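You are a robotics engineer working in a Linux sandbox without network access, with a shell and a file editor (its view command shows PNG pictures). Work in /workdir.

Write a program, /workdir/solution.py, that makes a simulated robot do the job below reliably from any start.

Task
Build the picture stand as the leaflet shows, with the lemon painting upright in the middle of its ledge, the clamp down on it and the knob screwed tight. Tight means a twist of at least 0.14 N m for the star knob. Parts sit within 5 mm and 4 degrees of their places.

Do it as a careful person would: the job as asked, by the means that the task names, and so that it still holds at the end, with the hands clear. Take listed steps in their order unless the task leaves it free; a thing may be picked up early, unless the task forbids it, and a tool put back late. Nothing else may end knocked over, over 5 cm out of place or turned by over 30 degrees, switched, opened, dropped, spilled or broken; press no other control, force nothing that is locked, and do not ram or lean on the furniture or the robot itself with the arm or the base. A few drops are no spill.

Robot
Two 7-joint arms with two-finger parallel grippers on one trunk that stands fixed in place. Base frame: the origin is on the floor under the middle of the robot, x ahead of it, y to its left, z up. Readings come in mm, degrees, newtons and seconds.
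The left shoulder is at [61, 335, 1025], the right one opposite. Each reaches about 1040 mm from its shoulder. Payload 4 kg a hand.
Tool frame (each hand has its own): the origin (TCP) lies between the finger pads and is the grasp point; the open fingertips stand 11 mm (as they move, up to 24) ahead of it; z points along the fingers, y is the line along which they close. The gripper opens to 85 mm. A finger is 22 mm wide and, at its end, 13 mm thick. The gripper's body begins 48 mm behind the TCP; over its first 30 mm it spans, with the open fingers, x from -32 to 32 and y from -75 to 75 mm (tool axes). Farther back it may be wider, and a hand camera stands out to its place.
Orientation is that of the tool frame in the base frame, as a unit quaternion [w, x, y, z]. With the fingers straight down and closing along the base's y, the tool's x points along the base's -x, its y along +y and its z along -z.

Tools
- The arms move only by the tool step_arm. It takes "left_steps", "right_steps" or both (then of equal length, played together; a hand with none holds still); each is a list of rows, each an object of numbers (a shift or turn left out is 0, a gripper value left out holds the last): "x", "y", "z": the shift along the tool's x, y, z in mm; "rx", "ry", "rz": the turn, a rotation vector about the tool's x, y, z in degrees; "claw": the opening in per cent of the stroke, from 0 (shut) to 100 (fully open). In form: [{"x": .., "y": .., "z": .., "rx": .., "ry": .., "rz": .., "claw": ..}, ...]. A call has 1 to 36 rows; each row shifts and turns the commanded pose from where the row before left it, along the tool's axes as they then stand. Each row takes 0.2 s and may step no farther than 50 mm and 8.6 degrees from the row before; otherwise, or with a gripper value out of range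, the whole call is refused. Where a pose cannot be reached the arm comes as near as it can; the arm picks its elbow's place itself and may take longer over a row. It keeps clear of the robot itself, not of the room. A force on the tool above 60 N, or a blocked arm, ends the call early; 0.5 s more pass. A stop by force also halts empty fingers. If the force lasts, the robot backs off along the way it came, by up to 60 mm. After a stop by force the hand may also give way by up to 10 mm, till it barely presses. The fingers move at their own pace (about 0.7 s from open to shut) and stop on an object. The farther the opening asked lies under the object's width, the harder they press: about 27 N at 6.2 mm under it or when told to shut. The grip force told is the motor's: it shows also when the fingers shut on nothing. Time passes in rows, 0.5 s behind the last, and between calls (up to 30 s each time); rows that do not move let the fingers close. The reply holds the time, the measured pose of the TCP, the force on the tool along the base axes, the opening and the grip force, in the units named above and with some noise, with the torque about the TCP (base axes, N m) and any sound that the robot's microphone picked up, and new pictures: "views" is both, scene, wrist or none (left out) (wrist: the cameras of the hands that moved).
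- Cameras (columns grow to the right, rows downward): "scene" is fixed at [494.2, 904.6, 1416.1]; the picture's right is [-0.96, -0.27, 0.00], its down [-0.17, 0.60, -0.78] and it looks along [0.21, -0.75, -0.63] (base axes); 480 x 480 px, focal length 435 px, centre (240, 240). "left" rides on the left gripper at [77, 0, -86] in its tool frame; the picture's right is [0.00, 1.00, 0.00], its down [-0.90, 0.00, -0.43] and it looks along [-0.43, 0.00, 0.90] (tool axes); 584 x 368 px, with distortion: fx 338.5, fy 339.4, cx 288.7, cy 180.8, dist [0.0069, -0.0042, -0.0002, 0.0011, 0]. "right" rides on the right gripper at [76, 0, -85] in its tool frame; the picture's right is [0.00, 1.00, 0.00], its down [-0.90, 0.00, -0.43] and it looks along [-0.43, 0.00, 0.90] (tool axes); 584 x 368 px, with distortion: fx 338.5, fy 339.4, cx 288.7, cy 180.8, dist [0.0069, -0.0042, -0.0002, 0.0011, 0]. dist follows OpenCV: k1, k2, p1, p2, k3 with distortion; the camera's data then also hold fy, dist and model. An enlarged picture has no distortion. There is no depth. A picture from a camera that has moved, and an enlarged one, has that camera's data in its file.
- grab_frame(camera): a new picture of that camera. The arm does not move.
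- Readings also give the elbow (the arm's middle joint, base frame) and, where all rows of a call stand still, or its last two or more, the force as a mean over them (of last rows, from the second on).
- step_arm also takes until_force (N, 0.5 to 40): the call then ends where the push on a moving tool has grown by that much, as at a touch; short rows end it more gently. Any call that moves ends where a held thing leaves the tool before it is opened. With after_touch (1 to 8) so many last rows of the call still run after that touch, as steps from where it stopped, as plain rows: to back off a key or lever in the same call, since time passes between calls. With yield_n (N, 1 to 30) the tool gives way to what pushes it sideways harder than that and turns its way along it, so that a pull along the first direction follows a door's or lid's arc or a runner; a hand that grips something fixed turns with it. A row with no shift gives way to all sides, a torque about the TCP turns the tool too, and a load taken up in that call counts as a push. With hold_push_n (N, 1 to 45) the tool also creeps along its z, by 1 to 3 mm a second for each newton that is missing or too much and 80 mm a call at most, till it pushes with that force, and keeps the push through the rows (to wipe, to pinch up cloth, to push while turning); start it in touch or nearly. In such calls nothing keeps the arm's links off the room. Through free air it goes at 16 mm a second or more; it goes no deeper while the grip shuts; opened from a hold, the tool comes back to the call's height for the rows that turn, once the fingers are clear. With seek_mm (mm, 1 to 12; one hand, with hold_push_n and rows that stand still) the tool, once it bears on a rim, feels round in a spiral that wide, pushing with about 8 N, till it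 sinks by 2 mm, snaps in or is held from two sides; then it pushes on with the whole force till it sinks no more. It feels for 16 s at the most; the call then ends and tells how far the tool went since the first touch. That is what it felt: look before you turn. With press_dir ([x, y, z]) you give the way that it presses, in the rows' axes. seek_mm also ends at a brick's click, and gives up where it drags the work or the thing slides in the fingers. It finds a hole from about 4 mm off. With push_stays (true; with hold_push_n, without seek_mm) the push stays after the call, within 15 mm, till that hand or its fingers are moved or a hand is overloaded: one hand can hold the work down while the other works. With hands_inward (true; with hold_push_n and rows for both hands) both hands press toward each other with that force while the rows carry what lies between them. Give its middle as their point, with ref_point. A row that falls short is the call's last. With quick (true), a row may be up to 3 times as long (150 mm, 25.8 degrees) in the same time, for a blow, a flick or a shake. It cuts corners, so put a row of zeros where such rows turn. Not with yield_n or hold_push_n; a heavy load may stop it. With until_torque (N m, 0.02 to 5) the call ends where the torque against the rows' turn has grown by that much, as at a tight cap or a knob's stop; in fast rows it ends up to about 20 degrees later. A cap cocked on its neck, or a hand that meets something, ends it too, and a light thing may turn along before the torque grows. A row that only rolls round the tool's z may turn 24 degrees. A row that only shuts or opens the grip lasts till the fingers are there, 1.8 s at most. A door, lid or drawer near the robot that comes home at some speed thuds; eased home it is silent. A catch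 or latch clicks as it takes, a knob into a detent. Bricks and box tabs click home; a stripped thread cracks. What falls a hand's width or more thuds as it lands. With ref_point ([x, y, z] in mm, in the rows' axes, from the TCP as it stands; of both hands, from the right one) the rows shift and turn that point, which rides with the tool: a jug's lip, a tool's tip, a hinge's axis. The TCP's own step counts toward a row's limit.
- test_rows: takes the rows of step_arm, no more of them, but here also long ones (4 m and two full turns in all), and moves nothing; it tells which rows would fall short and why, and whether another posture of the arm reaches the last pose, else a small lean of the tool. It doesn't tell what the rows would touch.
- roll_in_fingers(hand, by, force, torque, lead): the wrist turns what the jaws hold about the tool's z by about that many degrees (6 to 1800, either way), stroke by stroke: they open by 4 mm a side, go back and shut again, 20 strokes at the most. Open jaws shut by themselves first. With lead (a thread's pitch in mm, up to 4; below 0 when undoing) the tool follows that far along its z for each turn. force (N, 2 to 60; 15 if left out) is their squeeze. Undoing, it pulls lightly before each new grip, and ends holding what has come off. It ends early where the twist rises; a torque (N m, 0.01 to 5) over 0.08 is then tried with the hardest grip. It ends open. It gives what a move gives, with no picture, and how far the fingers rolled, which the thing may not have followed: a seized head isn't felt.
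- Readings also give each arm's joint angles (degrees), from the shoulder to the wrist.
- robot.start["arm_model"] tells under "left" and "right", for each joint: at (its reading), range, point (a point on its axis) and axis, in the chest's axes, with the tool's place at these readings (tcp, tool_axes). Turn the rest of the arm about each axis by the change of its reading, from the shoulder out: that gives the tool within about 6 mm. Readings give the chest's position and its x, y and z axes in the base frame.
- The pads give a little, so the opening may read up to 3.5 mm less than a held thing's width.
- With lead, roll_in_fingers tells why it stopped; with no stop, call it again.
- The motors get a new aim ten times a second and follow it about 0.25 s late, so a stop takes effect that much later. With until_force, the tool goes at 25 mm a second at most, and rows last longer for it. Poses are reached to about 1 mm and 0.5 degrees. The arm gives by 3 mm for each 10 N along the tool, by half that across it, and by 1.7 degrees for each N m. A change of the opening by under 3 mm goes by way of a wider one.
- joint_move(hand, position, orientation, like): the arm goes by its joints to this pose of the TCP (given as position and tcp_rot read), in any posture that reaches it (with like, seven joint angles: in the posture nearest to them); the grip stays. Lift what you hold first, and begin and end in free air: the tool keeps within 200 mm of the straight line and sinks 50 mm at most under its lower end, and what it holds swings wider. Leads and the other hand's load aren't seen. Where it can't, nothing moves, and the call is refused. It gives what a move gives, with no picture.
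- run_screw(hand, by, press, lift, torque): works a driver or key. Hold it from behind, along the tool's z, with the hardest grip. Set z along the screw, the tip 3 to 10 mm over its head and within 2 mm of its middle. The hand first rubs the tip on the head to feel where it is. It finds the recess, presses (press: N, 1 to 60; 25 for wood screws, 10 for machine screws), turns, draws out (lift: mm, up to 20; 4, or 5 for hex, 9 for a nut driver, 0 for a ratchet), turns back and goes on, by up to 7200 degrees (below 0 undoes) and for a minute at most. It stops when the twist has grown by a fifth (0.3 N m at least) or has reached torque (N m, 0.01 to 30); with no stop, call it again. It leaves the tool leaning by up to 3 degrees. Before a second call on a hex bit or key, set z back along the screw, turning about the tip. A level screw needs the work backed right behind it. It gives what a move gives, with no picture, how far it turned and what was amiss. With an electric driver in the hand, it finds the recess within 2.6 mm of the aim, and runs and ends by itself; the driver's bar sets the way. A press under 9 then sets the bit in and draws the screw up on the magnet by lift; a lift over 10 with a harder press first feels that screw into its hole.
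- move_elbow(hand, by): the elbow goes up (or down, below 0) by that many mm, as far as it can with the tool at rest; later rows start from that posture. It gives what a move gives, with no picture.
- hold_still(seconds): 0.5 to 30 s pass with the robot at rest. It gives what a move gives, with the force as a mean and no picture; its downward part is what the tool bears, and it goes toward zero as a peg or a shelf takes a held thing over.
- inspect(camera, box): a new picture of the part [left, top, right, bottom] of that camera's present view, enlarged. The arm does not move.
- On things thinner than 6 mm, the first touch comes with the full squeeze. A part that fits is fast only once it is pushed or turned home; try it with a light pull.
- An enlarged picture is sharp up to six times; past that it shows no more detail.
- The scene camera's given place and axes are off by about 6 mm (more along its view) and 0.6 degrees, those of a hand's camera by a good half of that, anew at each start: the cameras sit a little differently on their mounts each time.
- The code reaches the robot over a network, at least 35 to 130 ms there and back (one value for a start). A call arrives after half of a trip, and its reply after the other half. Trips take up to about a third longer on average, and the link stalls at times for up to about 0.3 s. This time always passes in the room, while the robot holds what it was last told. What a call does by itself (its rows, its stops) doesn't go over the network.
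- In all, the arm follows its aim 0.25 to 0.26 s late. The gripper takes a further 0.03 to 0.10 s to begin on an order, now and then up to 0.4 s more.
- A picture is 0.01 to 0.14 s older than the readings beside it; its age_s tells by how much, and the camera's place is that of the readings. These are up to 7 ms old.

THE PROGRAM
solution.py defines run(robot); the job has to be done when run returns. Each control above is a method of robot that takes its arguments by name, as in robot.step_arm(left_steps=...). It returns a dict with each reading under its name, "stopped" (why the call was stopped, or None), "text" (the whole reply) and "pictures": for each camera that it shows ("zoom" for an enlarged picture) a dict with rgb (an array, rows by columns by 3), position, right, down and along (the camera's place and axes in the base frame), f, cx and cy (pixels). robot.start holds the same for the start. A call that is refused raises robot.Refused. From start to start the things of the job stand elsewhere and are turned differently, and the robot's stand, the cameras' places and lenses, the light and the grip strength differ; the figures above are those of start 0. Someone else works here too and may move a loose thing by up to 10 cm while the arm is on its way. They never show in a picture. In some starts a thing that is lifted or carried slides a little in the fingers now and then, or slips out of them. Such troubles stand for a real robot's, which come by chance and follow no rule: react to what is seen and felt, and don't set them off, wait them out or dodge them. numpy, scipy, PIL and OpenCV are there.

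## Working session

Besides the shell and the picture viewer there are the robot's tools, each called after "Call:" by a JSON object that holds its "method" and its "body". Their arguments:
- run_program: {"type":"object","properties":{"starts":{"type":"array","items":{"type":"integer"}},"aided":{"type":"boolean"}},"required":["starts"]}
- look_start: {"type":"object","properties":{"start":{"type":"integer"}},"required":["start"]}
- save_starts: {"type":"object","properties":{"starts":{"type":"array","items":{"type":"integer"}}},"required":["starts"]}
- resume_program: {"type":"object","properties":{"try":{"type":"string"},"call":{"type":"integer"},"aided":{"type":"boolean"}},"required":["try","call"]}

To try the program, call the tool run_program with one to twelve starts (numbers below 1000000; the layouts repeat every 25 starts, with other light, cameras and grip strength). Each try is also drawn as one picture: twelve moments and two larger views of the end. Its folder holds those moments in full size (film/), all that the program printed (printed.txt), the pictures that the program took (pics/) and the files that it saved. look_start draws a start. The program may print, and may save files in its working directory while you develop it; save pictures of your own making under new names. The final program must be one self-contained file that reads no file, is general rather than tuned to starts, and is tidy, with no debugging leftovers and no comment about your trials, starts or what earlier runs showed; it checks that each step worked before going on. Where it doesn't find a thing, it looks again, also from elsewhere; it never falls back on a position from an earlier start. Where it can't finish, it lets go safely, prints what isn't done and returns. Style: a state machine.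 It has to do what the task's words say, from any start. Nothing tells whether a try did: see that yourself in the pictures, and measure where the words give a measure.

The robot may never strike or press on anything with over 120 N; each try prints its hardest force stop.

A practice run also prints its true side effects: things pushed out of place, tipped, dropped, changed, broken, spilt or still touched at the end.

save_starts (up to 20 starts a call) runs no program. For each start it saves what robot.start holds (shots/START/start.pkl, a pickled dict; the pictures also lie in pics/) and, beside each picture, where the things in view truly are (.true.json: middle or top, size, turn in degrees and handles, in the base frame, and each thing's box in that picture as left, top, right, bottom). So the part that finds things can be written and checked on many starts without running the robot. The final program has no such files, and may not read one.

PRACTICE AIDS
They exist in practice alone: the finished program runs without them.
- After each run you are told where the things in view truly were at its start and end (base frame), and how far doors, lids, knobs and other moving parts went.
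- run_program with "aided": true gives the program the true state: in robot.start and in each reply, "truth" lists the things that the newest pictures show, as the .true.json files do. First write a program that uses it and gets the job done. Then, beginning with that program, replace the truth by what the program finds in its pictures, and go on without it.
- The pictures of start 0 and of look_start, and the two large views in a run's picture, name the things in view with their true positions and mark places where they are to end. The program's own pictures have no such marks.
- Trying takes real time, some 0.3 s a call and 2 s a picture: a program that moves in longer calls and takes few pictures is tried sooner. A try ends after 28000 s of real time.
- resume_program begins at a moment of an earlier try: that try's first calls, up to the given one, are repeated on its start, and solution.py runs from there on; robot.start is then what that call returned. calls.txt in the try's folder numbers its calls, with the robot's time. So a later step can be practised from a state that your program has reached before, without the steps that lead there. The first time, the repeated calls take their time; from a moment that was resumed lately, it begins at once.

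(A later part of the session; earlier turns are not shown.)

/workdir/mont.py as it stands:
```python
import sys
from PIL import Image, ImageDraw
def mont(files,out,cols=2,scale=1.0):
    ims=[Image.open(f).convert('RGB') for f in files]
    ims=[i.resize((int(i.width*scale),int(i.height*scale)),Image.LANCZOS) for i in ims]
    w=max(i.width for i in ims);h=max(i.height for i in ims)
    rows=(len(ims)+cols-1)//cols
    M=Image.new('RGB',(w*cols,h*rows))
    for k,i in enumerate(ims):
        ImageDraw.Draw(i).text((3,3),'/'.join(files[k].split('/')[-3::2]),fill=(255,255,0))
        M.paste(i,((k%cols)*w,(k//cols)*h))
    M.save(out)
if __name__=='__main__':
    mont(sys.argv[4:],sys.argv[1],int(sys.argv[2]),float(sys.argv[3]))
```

View /tmp/m.png

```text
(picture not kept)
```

```bash
cd /workdir; cat dev/i_fit.py; cat dev/f_pic.py | sed -n 1,80p
```

```text
# ----------------------------------------------------------- model fitting

def visible_edges(shape, T, picture, blockers, spacing=4.0):
    """Edge samples in view: model points, model tangents, whether outline, and length in mm."""
    camera = picture.pose
    eye = apply(inv(T), camera[:3, 3])
    pixel = np.linalg.norm(eye - shape.middle) / picture.f
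    stride = max(1, int(spacing * pixel / 1.5))
    rows = shape.rows[stride // 2::stride]
    core, tangent, n1, n2, radius = rows[:, :3], rows[:, 3:6], rows[:, 6:9], rows[:, 9:12], rows[:, 12:13]
    view = unit(eye - core)
    f1, f2 = (view * n1).sum(1), (view * n2).sum(1)
    crease = (f1 > 0.06) & (f2 > 0.06)
    side = unit(np.cross(tangent, view))
    side *= np.sign((side * (n1 + n2)).sum(1, keepdims=True))
    normal = np.where(crease[:, None], unit(n1 + n2), side)
    points = core + radius * normal
    keep = np.maximum(f1, f2) > 0.0
    keep &= ~(crease & ((radius[:, 0] > 2.5) | ((n1 * n2).sum(1) > 0.5)))
    keep &= np.abs((tangent * view).sum(1)) < 0.95
    placed = apply(T, points)
    keep &= picture.inside(picture.project(placed, camera)[0], 5.0) & (placed[:, 2] > TABLE_HEIGHT + 3.5)
    index = np.flatnonzero(keep)
    index = index[~hidden(eye, points[index] + 1.2 * view[index], shape.boxes, 1.0)]
    index = index[~hidden(camera[:3, 3], apply(T, points[index] + 1.2 * view[index]), blockers, 0.3)]
    return points[index], tangent[index], ~crease[index], rows[index, 13] * stride


def edge_candidates(picture, pixels, along, normals, reach):
    """Offsets in pixels and strengths of the three best edges across each sample."""
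    offsets = np.arange(-reach - 3, reach + 4, dtype=float)
    spots = (pixels[:, None, None] + normals[:, None, None] * offsets[:, None]
             + along[:, None, None] * np.array([-3.0, -1.0, 1.0, 3.0])[:, None, None]).astype(np.float32)
    spots = spots.reshape(len(pixels), -1, 2)
    profile = cv2.remap(picture.tone, spots, None, cv2.INTER_LINEAR, borderMode=cv2.BORDER_REPLICATE)
    profile = profile.reshape(len(pixels), 4, -1, 3).mean(1)
    slope = (profile[:, 3:-1] - profile[:, 1:-3]) * 0.75 + (profile[:, 4:] - profile[:, :-4]) * 0.125
    chroma = slope - slope.mean(2, keepdims=True)
    g = np.sqrt((slope ** 2).mean(2) + 6.0 * (chroma ** 2).mean(2))
    left, middle, right = g[:, :-2], g[:, 1:-1], g[:, 2:]
    strength = np.where((middle >= left) & (middle > right), middle, 0.0)
    fine = offsets[3:-3] + 0.5 * (left - right) / np.minimum(left - 2 * middle + right, -1e-6)
    best = np.argsort(-strength, 1)[:, :3]
    return np.take_along_axis(fine, best, 1), np.take_along_axis(strength, best, 1)


class Freedom:
    """A small unknown motion about a pivot frame; spread holds its six deviations (mm, degrees)."""

    def __init__(self, pivot, spread):
        self.pivot, self.spread = pivot, np.maximum(np.asarray(spread, float), 1e-3)
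        self.back, self.x = np.linalg.inv(pivot), np.zeros(6)

    def change(self):
        return self.pivot @ frame(self.x[:3], rot(self.x[3:])) @ self.back

    def slopes(self, points, normals):
        lever = np.cross(points - self.pivot[:3, 3], normals)
        return np.c_[normals @ self.pivot[:3, :3], np.radians(lever) @ self.pivot[:3, :3]]


class Body:
    """A shape whose pose is fitted.

    Seen is the length of its edges in view and support the share that the pictures bear out;
    weakest is that share for the edges that fix it along its worst axis.
    """

    def __init__(self, shape, start, *freedoms):
        self.shape, self.start, self.freedoms = shape, start, freedoms
        self.support = self.weakest = self.seen = 0.0

    @property
    def pose(self):
        T = self.start
        for freedom in self.freedoms[::-1]:
            T = freedom.change() @ T
        return T


def borne_out(body):
    return body.seen > 25.0 and body.support > 0.42 and body.weakest > 0.2


class Evidence:
    """The edges found in one picture near where a body's pose predicts them."""

    def __init__(self, body, picture, wobble, blockers, reach):
        self.body, self.picture, self.wobble = body, picture, wobble
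        T = wobble.change() @ body.pose
        self.points, tangents, outline, self.length = visible_edges(body.shape, T, picture, blockers)
        if len(self.points) < 4:
            return
        placed = apply(T, self.points)
        pixels, depth = picture.project(placed)
        along = unit(picture.project(apply(T, self.points + 0.5 * tangents))[0] - pixels)
        self.normals, self.scale = along[:, ::-1] * (1, -1), depth / picture.f
        span = int(np.clip(reach / np.median(self.scale), 3, 45))
        offsets, strength = edge_candidates(picture, pixels, along, self.normals, span)
        self.found = (pixels * self.normals).sum(1)[:, None] + offsets
        self.quality = strength ** 2 / (strength ** 2 + 0.025 ** 2) * (strength > 0.008)
        self.quality *= 0.5 + 0.5 * strength / (strength.max(1, keepdims=True) + 1e-6)
        self.sigma = np.hypot(np.where(outline, 0.2, 0.4), 0.35 * self.scale)
        across = np.c_[self.normals, -(self.normals * (pixels - picture.centre)).sum(1) / picture.f]
        across = across @ picture.pose[:3, :3].T
        self.slopes = {f: f.slopes(placed, across) for f in (wobble, *body.freedoms)}
        self.counts = (self.length * np.where(outline, 1.0, 0.5))[:, None] * (across @ T[:3, :3]) ** 2

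    def pull(self, slack):
        """Miss in mm, likeness and weight of each sample, with the candidates judged at the given slack."""
        pixels = self.picture.project(apply(self.wobble.change() @ self.body.pose, self.points))[0]
        miss = (self.found - (pixels * self.normals).sum(1)[:, None]) * self.scale[:, None]
        like = self.quality / (1.0 + (miss / np.hypot(slack, 1.5 * self.sigma)[:, None]) ** 2 / 2) ** 2
        best = like.argmax(1)[:, None]
        miss, like = (np.take_along_axis(v, best, 1)[:, 0] for v in (miss, like))
        return miss, like, like * self.length / 15.0 / (self.sigma ** 2 + 0.25 * slack ** 2)


def fit_bodies(bodies, pictures, hiders, reach=6.0):
    """Fits the bodies' freedoms to the pictures' edges; each viewpoint may be a little off."""
    wobbles = {}
    for picture in pictures:
        place = picture.pose[:3, 3]
        same = [w for w in wobbles.values() if np.linalg.norm(w.pivot[:3, 3] - place) < 1.0]
        wobbles[picture] = same[0] if same else Freedom(picture.pose, (0.4, 0.4, 0.4, 0.07, 0.07, 0.07))
    freedoms = list(dict.fromkeys([f for body in bodies for f in body.freedoms] + list(wobbles.values())))
    slots = {f: np.arange(6 * k, 6 * k + 6) for k, f in enumerate(freedoms)}
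    prior = np.concatenate([f.spread for f in freedoms]) ** -2.0
    for window in reach / 2.0 ** np.arange(np.ceil(np.log2(reach)) + 1):
        solids = {body: body.shape.boxes.at(body.pose) for body in bodies}
        evidence = [Evidence(body, picture, wobbles[picture], Boxes.join(
                        [picture.blockers, hiders] + [solids[b] for b in bodies if b is not body]), window + 0.5)
                    for body in bodies for picture in pictures]
        for slack in window * np.array([0.5, 0.35, 0.25, 0.2] if window > 1.0 else [0.4, 0.2, 0.0, 0.0]):
            H, g = np.diag(prior), -prior * np.concatenate([f.x for f in freedoms])
            tally = {body: np.zeros((2, 3)) for body in bodies}
            for item in (item for item in evidence if len(item.points) >= 4):
                miss, like, w = item.pull(slack)
                J, where = np.hstack(list(item.slopes.values())), np.concatenate([slots[f] for f in item.slopes])
                H[np.ix_(where, where)] += (J.T * w) @ J
                g[where] += (J.T * w) @ miss
                tally[item.body] += like @ item.counts, item.counts.sum(0)
            step = np.linalg.solve(H, g)
            for f in freedoms:
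                f.x = f.x + step[slots[f]]
    for body, (support, seen) in tally.items():
        body.support, body.seen = support.sum() / max(seen.sum(), 1.0), seen.sum()
        body.weakest = ((support + 3.0 * body.support) / (seen + 3.0)).min()


# ---------------------------------------------------------------- pictures

class Picture:
    """A hand camera's picture, tied to the pose that the tool had."""

    def __init__(self, data, arm, position, blockers):
        self.arm, self.blockers = arm, blockers
        self.rgb = np.ascontiguousarray(data["rgb"])
        self.height, self.width = self.rgb.shape[:2]
        self.f = float(data["f"])
        self.centre = np.array([data["cx"], data["cy"]]) - 0.5
        if "dist" in data:
            given = np.array([[self.f, 0, self.centre[0]], [0, data["fy"], self.centre[1]], [0, 0, 1]])
            square = given.copy()
            square[1, 1] = self.f
            maps = cv2.initUndistortRectifyMap(given, np.array(data["dist"], float), None, square,
                                               (self.width, self.height), cv2.CV_32FC1)
            self.rgb = cv2.remap(self.rgb, *maps, cv2.INTER_CUBIC, borderMode=cv2.BORDER_REPLICATE)
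        axes = Rotation.from_matrix(np.stack([data[k] for k in ("right", "down", "along")], 1))
        self.tool = frame(position, axes.as_matrix() @ CAMERA_MOUNT[:3, :3].T)
        self.tone = cv2.GaussianBlur(np.sqrt(self.rgb.astype(np.float32) / 255.0), (0, 0), 0.6)

    @property
    def pose(self):
        return self.tool @ self.arm.mount

    def project(self, points, pose=None):
        """Pixels and depths of base-frame points."""
        c = apply(inv(self.pose if pose is None else pose), points)
        depth = np.maximum(c[..., 2], 1e-3)
        return self.centre + self.f * c[..., :2] / depth[..., None], depth

    def rays(self, pixels):
        xy = (pixels - self.centre) / self.f
        return np.concatenate([xy, np.ones(xy.shape[:-1] + (1,))], -1)

    def on_plane(self, pixels, z):
        T = self.pose
        d = self.rays(pixels) @ T[:3, :3].T
        return T[:3, 3] + d * (z - T[2, 3]) / d[..., 2:]

    def inside(self, pixels, border=0.0):
        return ((pixels >= border) & (pixels <= (self.width - 1 - border, self.height - 1 - border))).all(-1)

    def unblocked(self, hiders=None):
        """Mask of the pixels that neither the robot nor the hiders cover."""
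        mask = np.full((self.height, self.width), 255, np.uint8)
        b = self.blockers if hiders is None else Boxes.join([self.blockers, hiders])
        solids = Boxes(b.centre, b.axes, b.half + b.radius[:, None] + 2.0, b.radius)
        for corners in solids.corners().reshape(-1, 8, 3):
            pixels, depth = self.project(corners)
            if depth.min() > 15.0:
                cv2.fillConvexPoly(mask, cv2.convexHull(pixels.clip(-4000, 4000).astype(np.int32)), 0)
        mask[:3] = mask[-3:] = mask[:, :3] = mask[:, -3:] = 0
        return mask

    def from_above(self, image, grid, z, mode=cv2.INTER_LINEAR):
        """The image redrawn on a level plane; rows run along x and columns along y."""
        T = inv(self.pose)
        K = np.array([[self.f, 0, self.centre[0]], [0, self.f, self.centre[1]], [0, 0, 1]])
        plane = np.array([[0, grid.step, grid.x0], [grid.step, 0, grid.y0], [0, 0, z], [0, 0, 1]])
        H = K @ T[:3] @ plane
        out = cv2.warpPerspective(image, H, grid.shape[::-1], flags=mode | cv2.WARP_INVERSE_MAP)
        rows, columns = np.ogrid[:grid.shape[0], :grid.shape[1]]
        out[H[2, 0] * columns + H[2, 1] * rows + H[2, 2] < 20.0] = 0
        return out


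class Grid:
    def __init__(self, x0, x1, y0, y1, step):
        self.x0, self.y0, self.step = x0, y0, step
        self.shape = (int((x1 - x0) / step), int((y1 - y0) / step))

    def place(self, row, column):
        return np.stack([self.x0 + row * self.step, self.y0 + column * self.step], -1)


def grain_matches(pictures, table):
    """Pixels of the same spots of the table's grain in pairs of pictures."""
    grid = Grid(450.0, 1050.0, -700.0, 850.0, 1.0)
```

```bash
cd /workdir; F=$(ls runs/02[4-9]*/printed.txt runs/03*/printed.txt); for n in knob block; do echo $n confirm; cat $F | grep "confirm $n" | awk '$4>25{printf "%.2f\n", int($5*20)/20}' | sort | uniq -c | tr '\n' ' '; echo; done; echo held; cat $F | grep -o "HELD knob [0-9]* [0-9.]* [0-9.]*" | awk '{printf "%.2f\n", int($4*20)/20}' | sort | uniq -c | tr '\n' ' '; echo; for n in clamp ledge rail mast "left post" painting; do echo -n "$n: ";  cat $F | grep -o "HELD $n [0-9]* [0-9.]* [0-9.]*" | awk '{printf "%.1f\n", int($(NF-1)*10)/10}' | sort | uniq -c | tr '\n' ' '; echo -n " | confirm "; cat $F | grep -o "confirm $n [0-9]* [0-9.]*" | awk '$(NF-1)>25{printf "%.1f\n", int($NF*10)/10}' | sort | uniq -c | tr -s ' ' | tr '\n' ' '; echo; done; cat $F | grep -B1 "seated" | grep -o "[a-z]* [0-9]* [0-9.]* [0-9.]* \[[^]]*\]$" | tr -d '[]' | awk '{x=$5<0?-$5:$5; if(x>m[$1])m[$1]=x; if(!($1 in s)||$3<s[$1])s[$1]=$3; if(!($1 in w)||$4<w[$1])w[$1]=$4} END{for(k in m)print k,"max|x|",m[k],"min support",s[k],"min weakest",w[k]}'; sed -n 1,22p dev/g_shape.py; grep -n "knob" runs/032_start40/printed.txt | sed -n 3,14p | cut -c1-60,170-400
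```

```text
knob confirm
      1 0.00       1 0.05       1 0.30       1 0.35       7 0.40      19 0.45      33 0.50      64 0.55      36 0.60      33 0.65      47 0.70       1 0.75       2 0.80 
block confirm
      1 0.25       2 0.40       6 0.45       9 0.50      18 0.55      10 0.60      12 0.65       5 0.70       3 0.75       1 0.80       2 0.85       1 0.90 
held
      3 0.40      23 0.45      55 0.50      42 0.55      17 0.60       4 0.65 
clamp:       5 0.5      41 0.6      50 0.7       9 0.8  | confirm  3 0.0  3 0.1  2 0.3  3 0.4  51 0.5  109 0.6  77 0.7  18 0.8  6 0.9 
ledge:       1 0.4      30 0.5      38 0.6      44 0.7       5 0.8       1 0.9  | confirm  3 0.2  1 0.3  4 0.4  20 0.5  97 0.6  116 0.7  73 0.8  1 0.9 
rail:      14 0.5      68 0.6      51 0.7       7 0.8  | confirm  1 0.1  2 0.5  14 0.6  102 0.7  104 0.8  11 0.9 
mast:       3 0.4      19 0.5      34 0.6      66 0.7      65 0.8  | confirm  6 0.0  1 0.6  5 0.7  61 0.8  107 0.9 
left post:       8 0.4      51 0.5      45 0.6       7 0.7  | confirm  2 0.0  2 0.1  1 0.2  23 0.6  109 0.7  66 0.8  2 0.9 
painting:       2 0.7      31 0.8      73 0.9  | confirm  1 0.4  3 0.5  6 0.6  39 0.7  171 0.8  123 0.9 
ledge max|x| 0.8 min support 0.49 min weakest 0.43
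painting max|x| 1.7 min support 0.59 min weakest 0.05
rail max|x| 1.4 min support 0.57 min weakest 0.48
mast max|x| 1.5 min support 0.54 min weakest 0.30
clamp max|x| 1.3 min support 0.53 min weakest 0.47
post max|x| 2.8 min support 0.48 min weakest 0.38
# ------------------------------------------------------------ part models

class Shape:
    """A rigid model: boxes for collisions and hiding, edge samples for matching pictures."""

    def __init__(self):
        self.boxes = Boxes.of([])
        self.rows = np.zeros((0, 14))

    def edge(self, a, b, n1, n2, radius):
        """A convex edge from a to b between faces with normals n1 and n2, rounded by radius."""
        a, b, n1, n2 = (np.asarray(v, float) for v in (a, b, n1, n2))
        length = np.linalg.norm(b - a)
        n = int(length / 1.5 + 0.73)
        ends = min(0.3, (min(radius, 3.0) + 0.5) / length) if n > 2 else 0.0
        t = ends + (1 - 2 * ends) * (np.arange(n) + 0.5) / max(n, 1)
        core = a + t[:, None] * (b - a) - radius * (n1 + n2) / (1.0 + n1 @ n2)
        rest = np.r_[unit(b - a), n1, n2, radius, length / max(n, 1)]
        self.rows = np.r_[self.rows, np.c_[core, np.tile(rest, (n, 1))]]

    def outline(self, points, normal, radius, closed=True):
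        """The rim of a face; the face lies to the left, seen from outside."""
203:[501] t=1077 cpu=394 take knob right cost 25 w 27 grasp 
204:    [505] confirm knob 204 0.7 0.66 [-0.5 -0.1 -0.  -0. 
205:    [507] confirm knob 190 0.72 0.7 [ 0.  -0.1 -0.  -0. 
206:    [509] confirm knob 209 0.58 0.53 [-0.1  0.  -0.  -0.
210:    [524] base 0.57 [-0.2 0.7 0. ]; clamp 1430 0.60 0.52. -60. ]
211:    [530] base 0.57 [-0.2 -0.3 0. ]; clamp 1429 0.58 0.5.1 40. ]
212:Trouble: cannot make out how the knob sits in the finger
218:    knob [0.68, 0.43]
219:    tumbled knob []
220:    [551] found knob [ 647. -284.  761.] up [ 0. -0.  1.
222:[551] t=1200 cpu=450 take knob right cost 44 w 27 grasp 
223:    [554] confirm knob 196 0.72 0.67 [-0.1  0.3 -0.  -0.
```

```bash
cd /workdir; F=$(ls runs/02[4-9]*/printed.txt runs/03*/printed.txt); grep -H -A3 -E "painting [0-9]+ 0\.[0-9]+ 0\.[012][0-9] \[" $F | grep -v "confirm\|start86" | cut -c1-250 | head -30; grep -H -E "HELD [a-z ]+ [0-9]+ 0\.[0-9]+ 0\.[012][0-9] " $F | sed 's/base.*HELD/HELD/' | cut -c1-200; grep -h "^Trouble" $F | grep -v "test drop" | sed 's/\(left\|right\) post/post/; s/the \(left\|right\) arm/the arm/' | cut -c1-70 | sort | uniq -c | sort -rn | head -40
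```

```text
runs/026_start28/printed.txt-Trouble: the fingers stand at 0 mm on the painting
--
runs/032_start38/printed.txt:    [498] base 0.62 [ 0.1 0.2 -0.1]; painting 858 0.78 0.05 [ 0.1 -1.7 -3. -1.9 0.4 0.3]
runs/032_start38/printed.txt-    seated painting [3.5 1.9]
runs/032_start38/printed.txt-Trouble: the painting is not seen at its place
runs/032_start38/printed.txt-[498] t=1007 cpu=276 recover
--
--
--
--
--
--
--
--
--
--
--
--
--
--
--
runs/026_start28/printed.txt:    [520] HELD knob 465 0.50 0.28 d[ 1.9 0. -0.4 -0.2 -2. -0.1] at[-0.6 1.7 3.9 -2.4 2. 49.6]
runs/032_start42/printed.txt:    [425] HELD painting 670 0.75 0.03 d[-1.6 0.  1.9 -0.  0.1 -0.2] at[-0.4 0.8 -2.3 0.2 0.  0.3]
     16 Trouble: the place for the stand is not free
     12 Trouble: the base is not where it was
      9 Trouble: the post did not come up
      9 Trouble: the mast does not go home
      8 Trouble: the arm was stopped on its way: stopped (left hand): the held
      7 Trouble: the knob is no longer where it was
      7 Trouble: the knob did not come down on the table
      6 Trouble: the mast is no longer where it was
      5 Trouble: the post is no longer where it was
      4 Trouble: the clamp is no longer where it was
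      3 Trouble: the fingers stand at 55 mm on the clamp
      3 Trouble: the clamp has slid in the fingers
      2 Trouble: the rail did not come up
      2 Trouble: the fingers stand at 57 mm on the clamp
      2 Trouble: the fingers stand at 56 mm on the clamp
      2 Trouble: the fingers stand at 0 mm on the rail
      2 Trouble: the clamp did not come up
      2 Trouble: the base is no longer where it was
      2 Trouble: the base did not come up
      2 Trouble: the arm was stopped on its way: stopped (right hand): the hel
      1 Trouble: the painting is not seen at its place
      1 Trouble: the painting did not come up
      1 Trouble: the mast did not come up
      1 Trouble: the ledge is no longer where it was
      1 Trouble: the ledge has slid in the fingers
      1 Trouble: the ledge does not go home
      1 Trouble: the ledge did not come up
      1 Trouble: the knob has slid in the fingers
      1 Trouble: the fingers stand at 0 mm on the post
      1 Trouble: the fingers stand at 0 mm on the painting
      1 Trouble: the fingers caught on something when leaving the clamp
      1 Trouble: cannot make out how the painting sits in the fingers
      1 Trouble: cannot make out how the knob sits in the fingers
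```

```bash
cd /workdir; sed -n '/^    \[498\] base/,+16p' runs/032_start38/printed.txt | cut -c1-200; grep -B8 -A12 "fingers stand at 0 mm on the painting" runs/026_start28/printed.txt | cut -c1-220; python3 mont.py /tmp/m.png 3 0.5 runs/032_start38/m498_*.jpg runs/032_start42/m425_*.jpg
```

```text
    [498] base 0.62 [ 0.1 0.2 -0.1]; painting 858 0.78 0.05 [ 0.1 -1.7 -3. -1.9 0.4 0.3]
    seated painting [3.5 1.9]
Trouble: the painting is not seen at its place
[498] t=1007 cpu=276 recover
[499] t=1009 cpu=276 search
    [505] base 0.49 [ 1.1 -0. -0. ]; mast 1021 0.31 0.28 [-0. -0.1 -0.3 -0.2 0.4 -0.1]; right post 497 0.19 0.15 [-0.1 -0.2 -0.1 -0.9 -0. -0.1]; left post 788 0.37 0.08 [ 0. -0.2 0.1 -1.  0.3 -0.2]; r
    [505] confirm painting 1536 0.85 0.82 [580.61 -48.67 803.02  -9.25  11.26 -96.55]
[505] t=1022 cpu=278 choose_move
[505] t=1022 cpu=315 take clamp right cost 62 w 17 grasp [  1. -43.   0.] [0.9 0.5 0. ] [604. 264.]
    [508] confirm clamp 351 0.73 0.67 [ 0.2  0.  -1.2  0.   0.2 -0. ]
    [510] confirm clamp 390 0.72 0.64 [-0.7  0.  -0.1  0.   0.9 -0. ]
    [512] confirm clamp 390 0.76 0.66 [-1.5  0.  -0.5  0.   1.3  0. ]
[516] t=1071 cpu=315 carry
[522] t=1090 cpu=317 set_down
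    [535] confirm clamp 868 0.67 0.58 [ 0.2 -0.   0.3 -0.   0.  -0. ]
[535] t=1106 cpu=318 search
[535] t=1106 cpu=318 choose_move
    [361] base 0.70 [ 0.1 0.1 -0. ]; ledge 1157 0.59 0.56 [-0.2 0.5 0.  0.  0. -0.2]; HELD rail 1426 0.65 0.63 d[-0.3 0.1 0.1 -0.3 -0.1 0. ] at[-0.6 1.5 -0.3 -0.7 0. -0.4]
    [367] base 0.72 [-0.3 0.1 0. ]; rail 1286 0.62 0.53 [-0.3 2.4 -0. -0.4 -0. -0.3]
    seated rail [2.4 0.5]
[367] t=751 cpu=162 choose_move
[367] t=751 cpu=168 draw_near painting right cost 100 w 17 grasp [ 60.   0. 169.] [ 0.  0. -1.] [ 928. -272.]
    [370] confirm painting 405 0.46 0.25 [ 0.3 -3.   0.2 -1.5 -0.  -0.2]
    [372] confirm painting 359 0.88 0.87 [-1.  -8.8  0.7 -3.   0.   0.2]
    [374] confirm painting 261 0.93 0.92 [-0.7  0.7  0.   0.1  0.  -0.2]
Trouble: the fingers stand at 0 mm on the painting
[381] t=785 cpu=169 recover
[384] t=792 cpu=169 search
[384] t=792 cpu=169 choose_move
[384] t=792 cpu=176 draw_near painting right cost 82 w 17 grasp [  4.   0. 168.] [-0.3  0.  -1. ] [ 918. -271.]
    [387] confirm painting 447 0.88 0.81 [-2.2  1.   0.   0.3  0.  -0.5]
    [389] confirm painting 363 0.87 0.78 [ 0.1  0.1 -0.  -0.  -0.  -0.1]
    [391] confirm painting 264 0.85 0.7 [-0.  -0.2  0.  -0.1 -0.  -0.1]
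    [406] confirm painting 449 0.92 0.92 [ 1.   0.6 -0.   0.1  0.   0.1]
[406] t=841 cpu=177 choose_move
[406] t=841 cpu=177 take painting right cost 47 w 17 grasp [ 45.   0. 167.] [-0.7  0.  -0.7] fits
    [410] confirm painting 379 0.94 0.94 [-0.4  0.2 -0.  -0.  -0.  -0. ]
    [412] confirm painting 347 0.91 0.91 [ 0.   0.4 -0.  -0.   0.   0. ]
```

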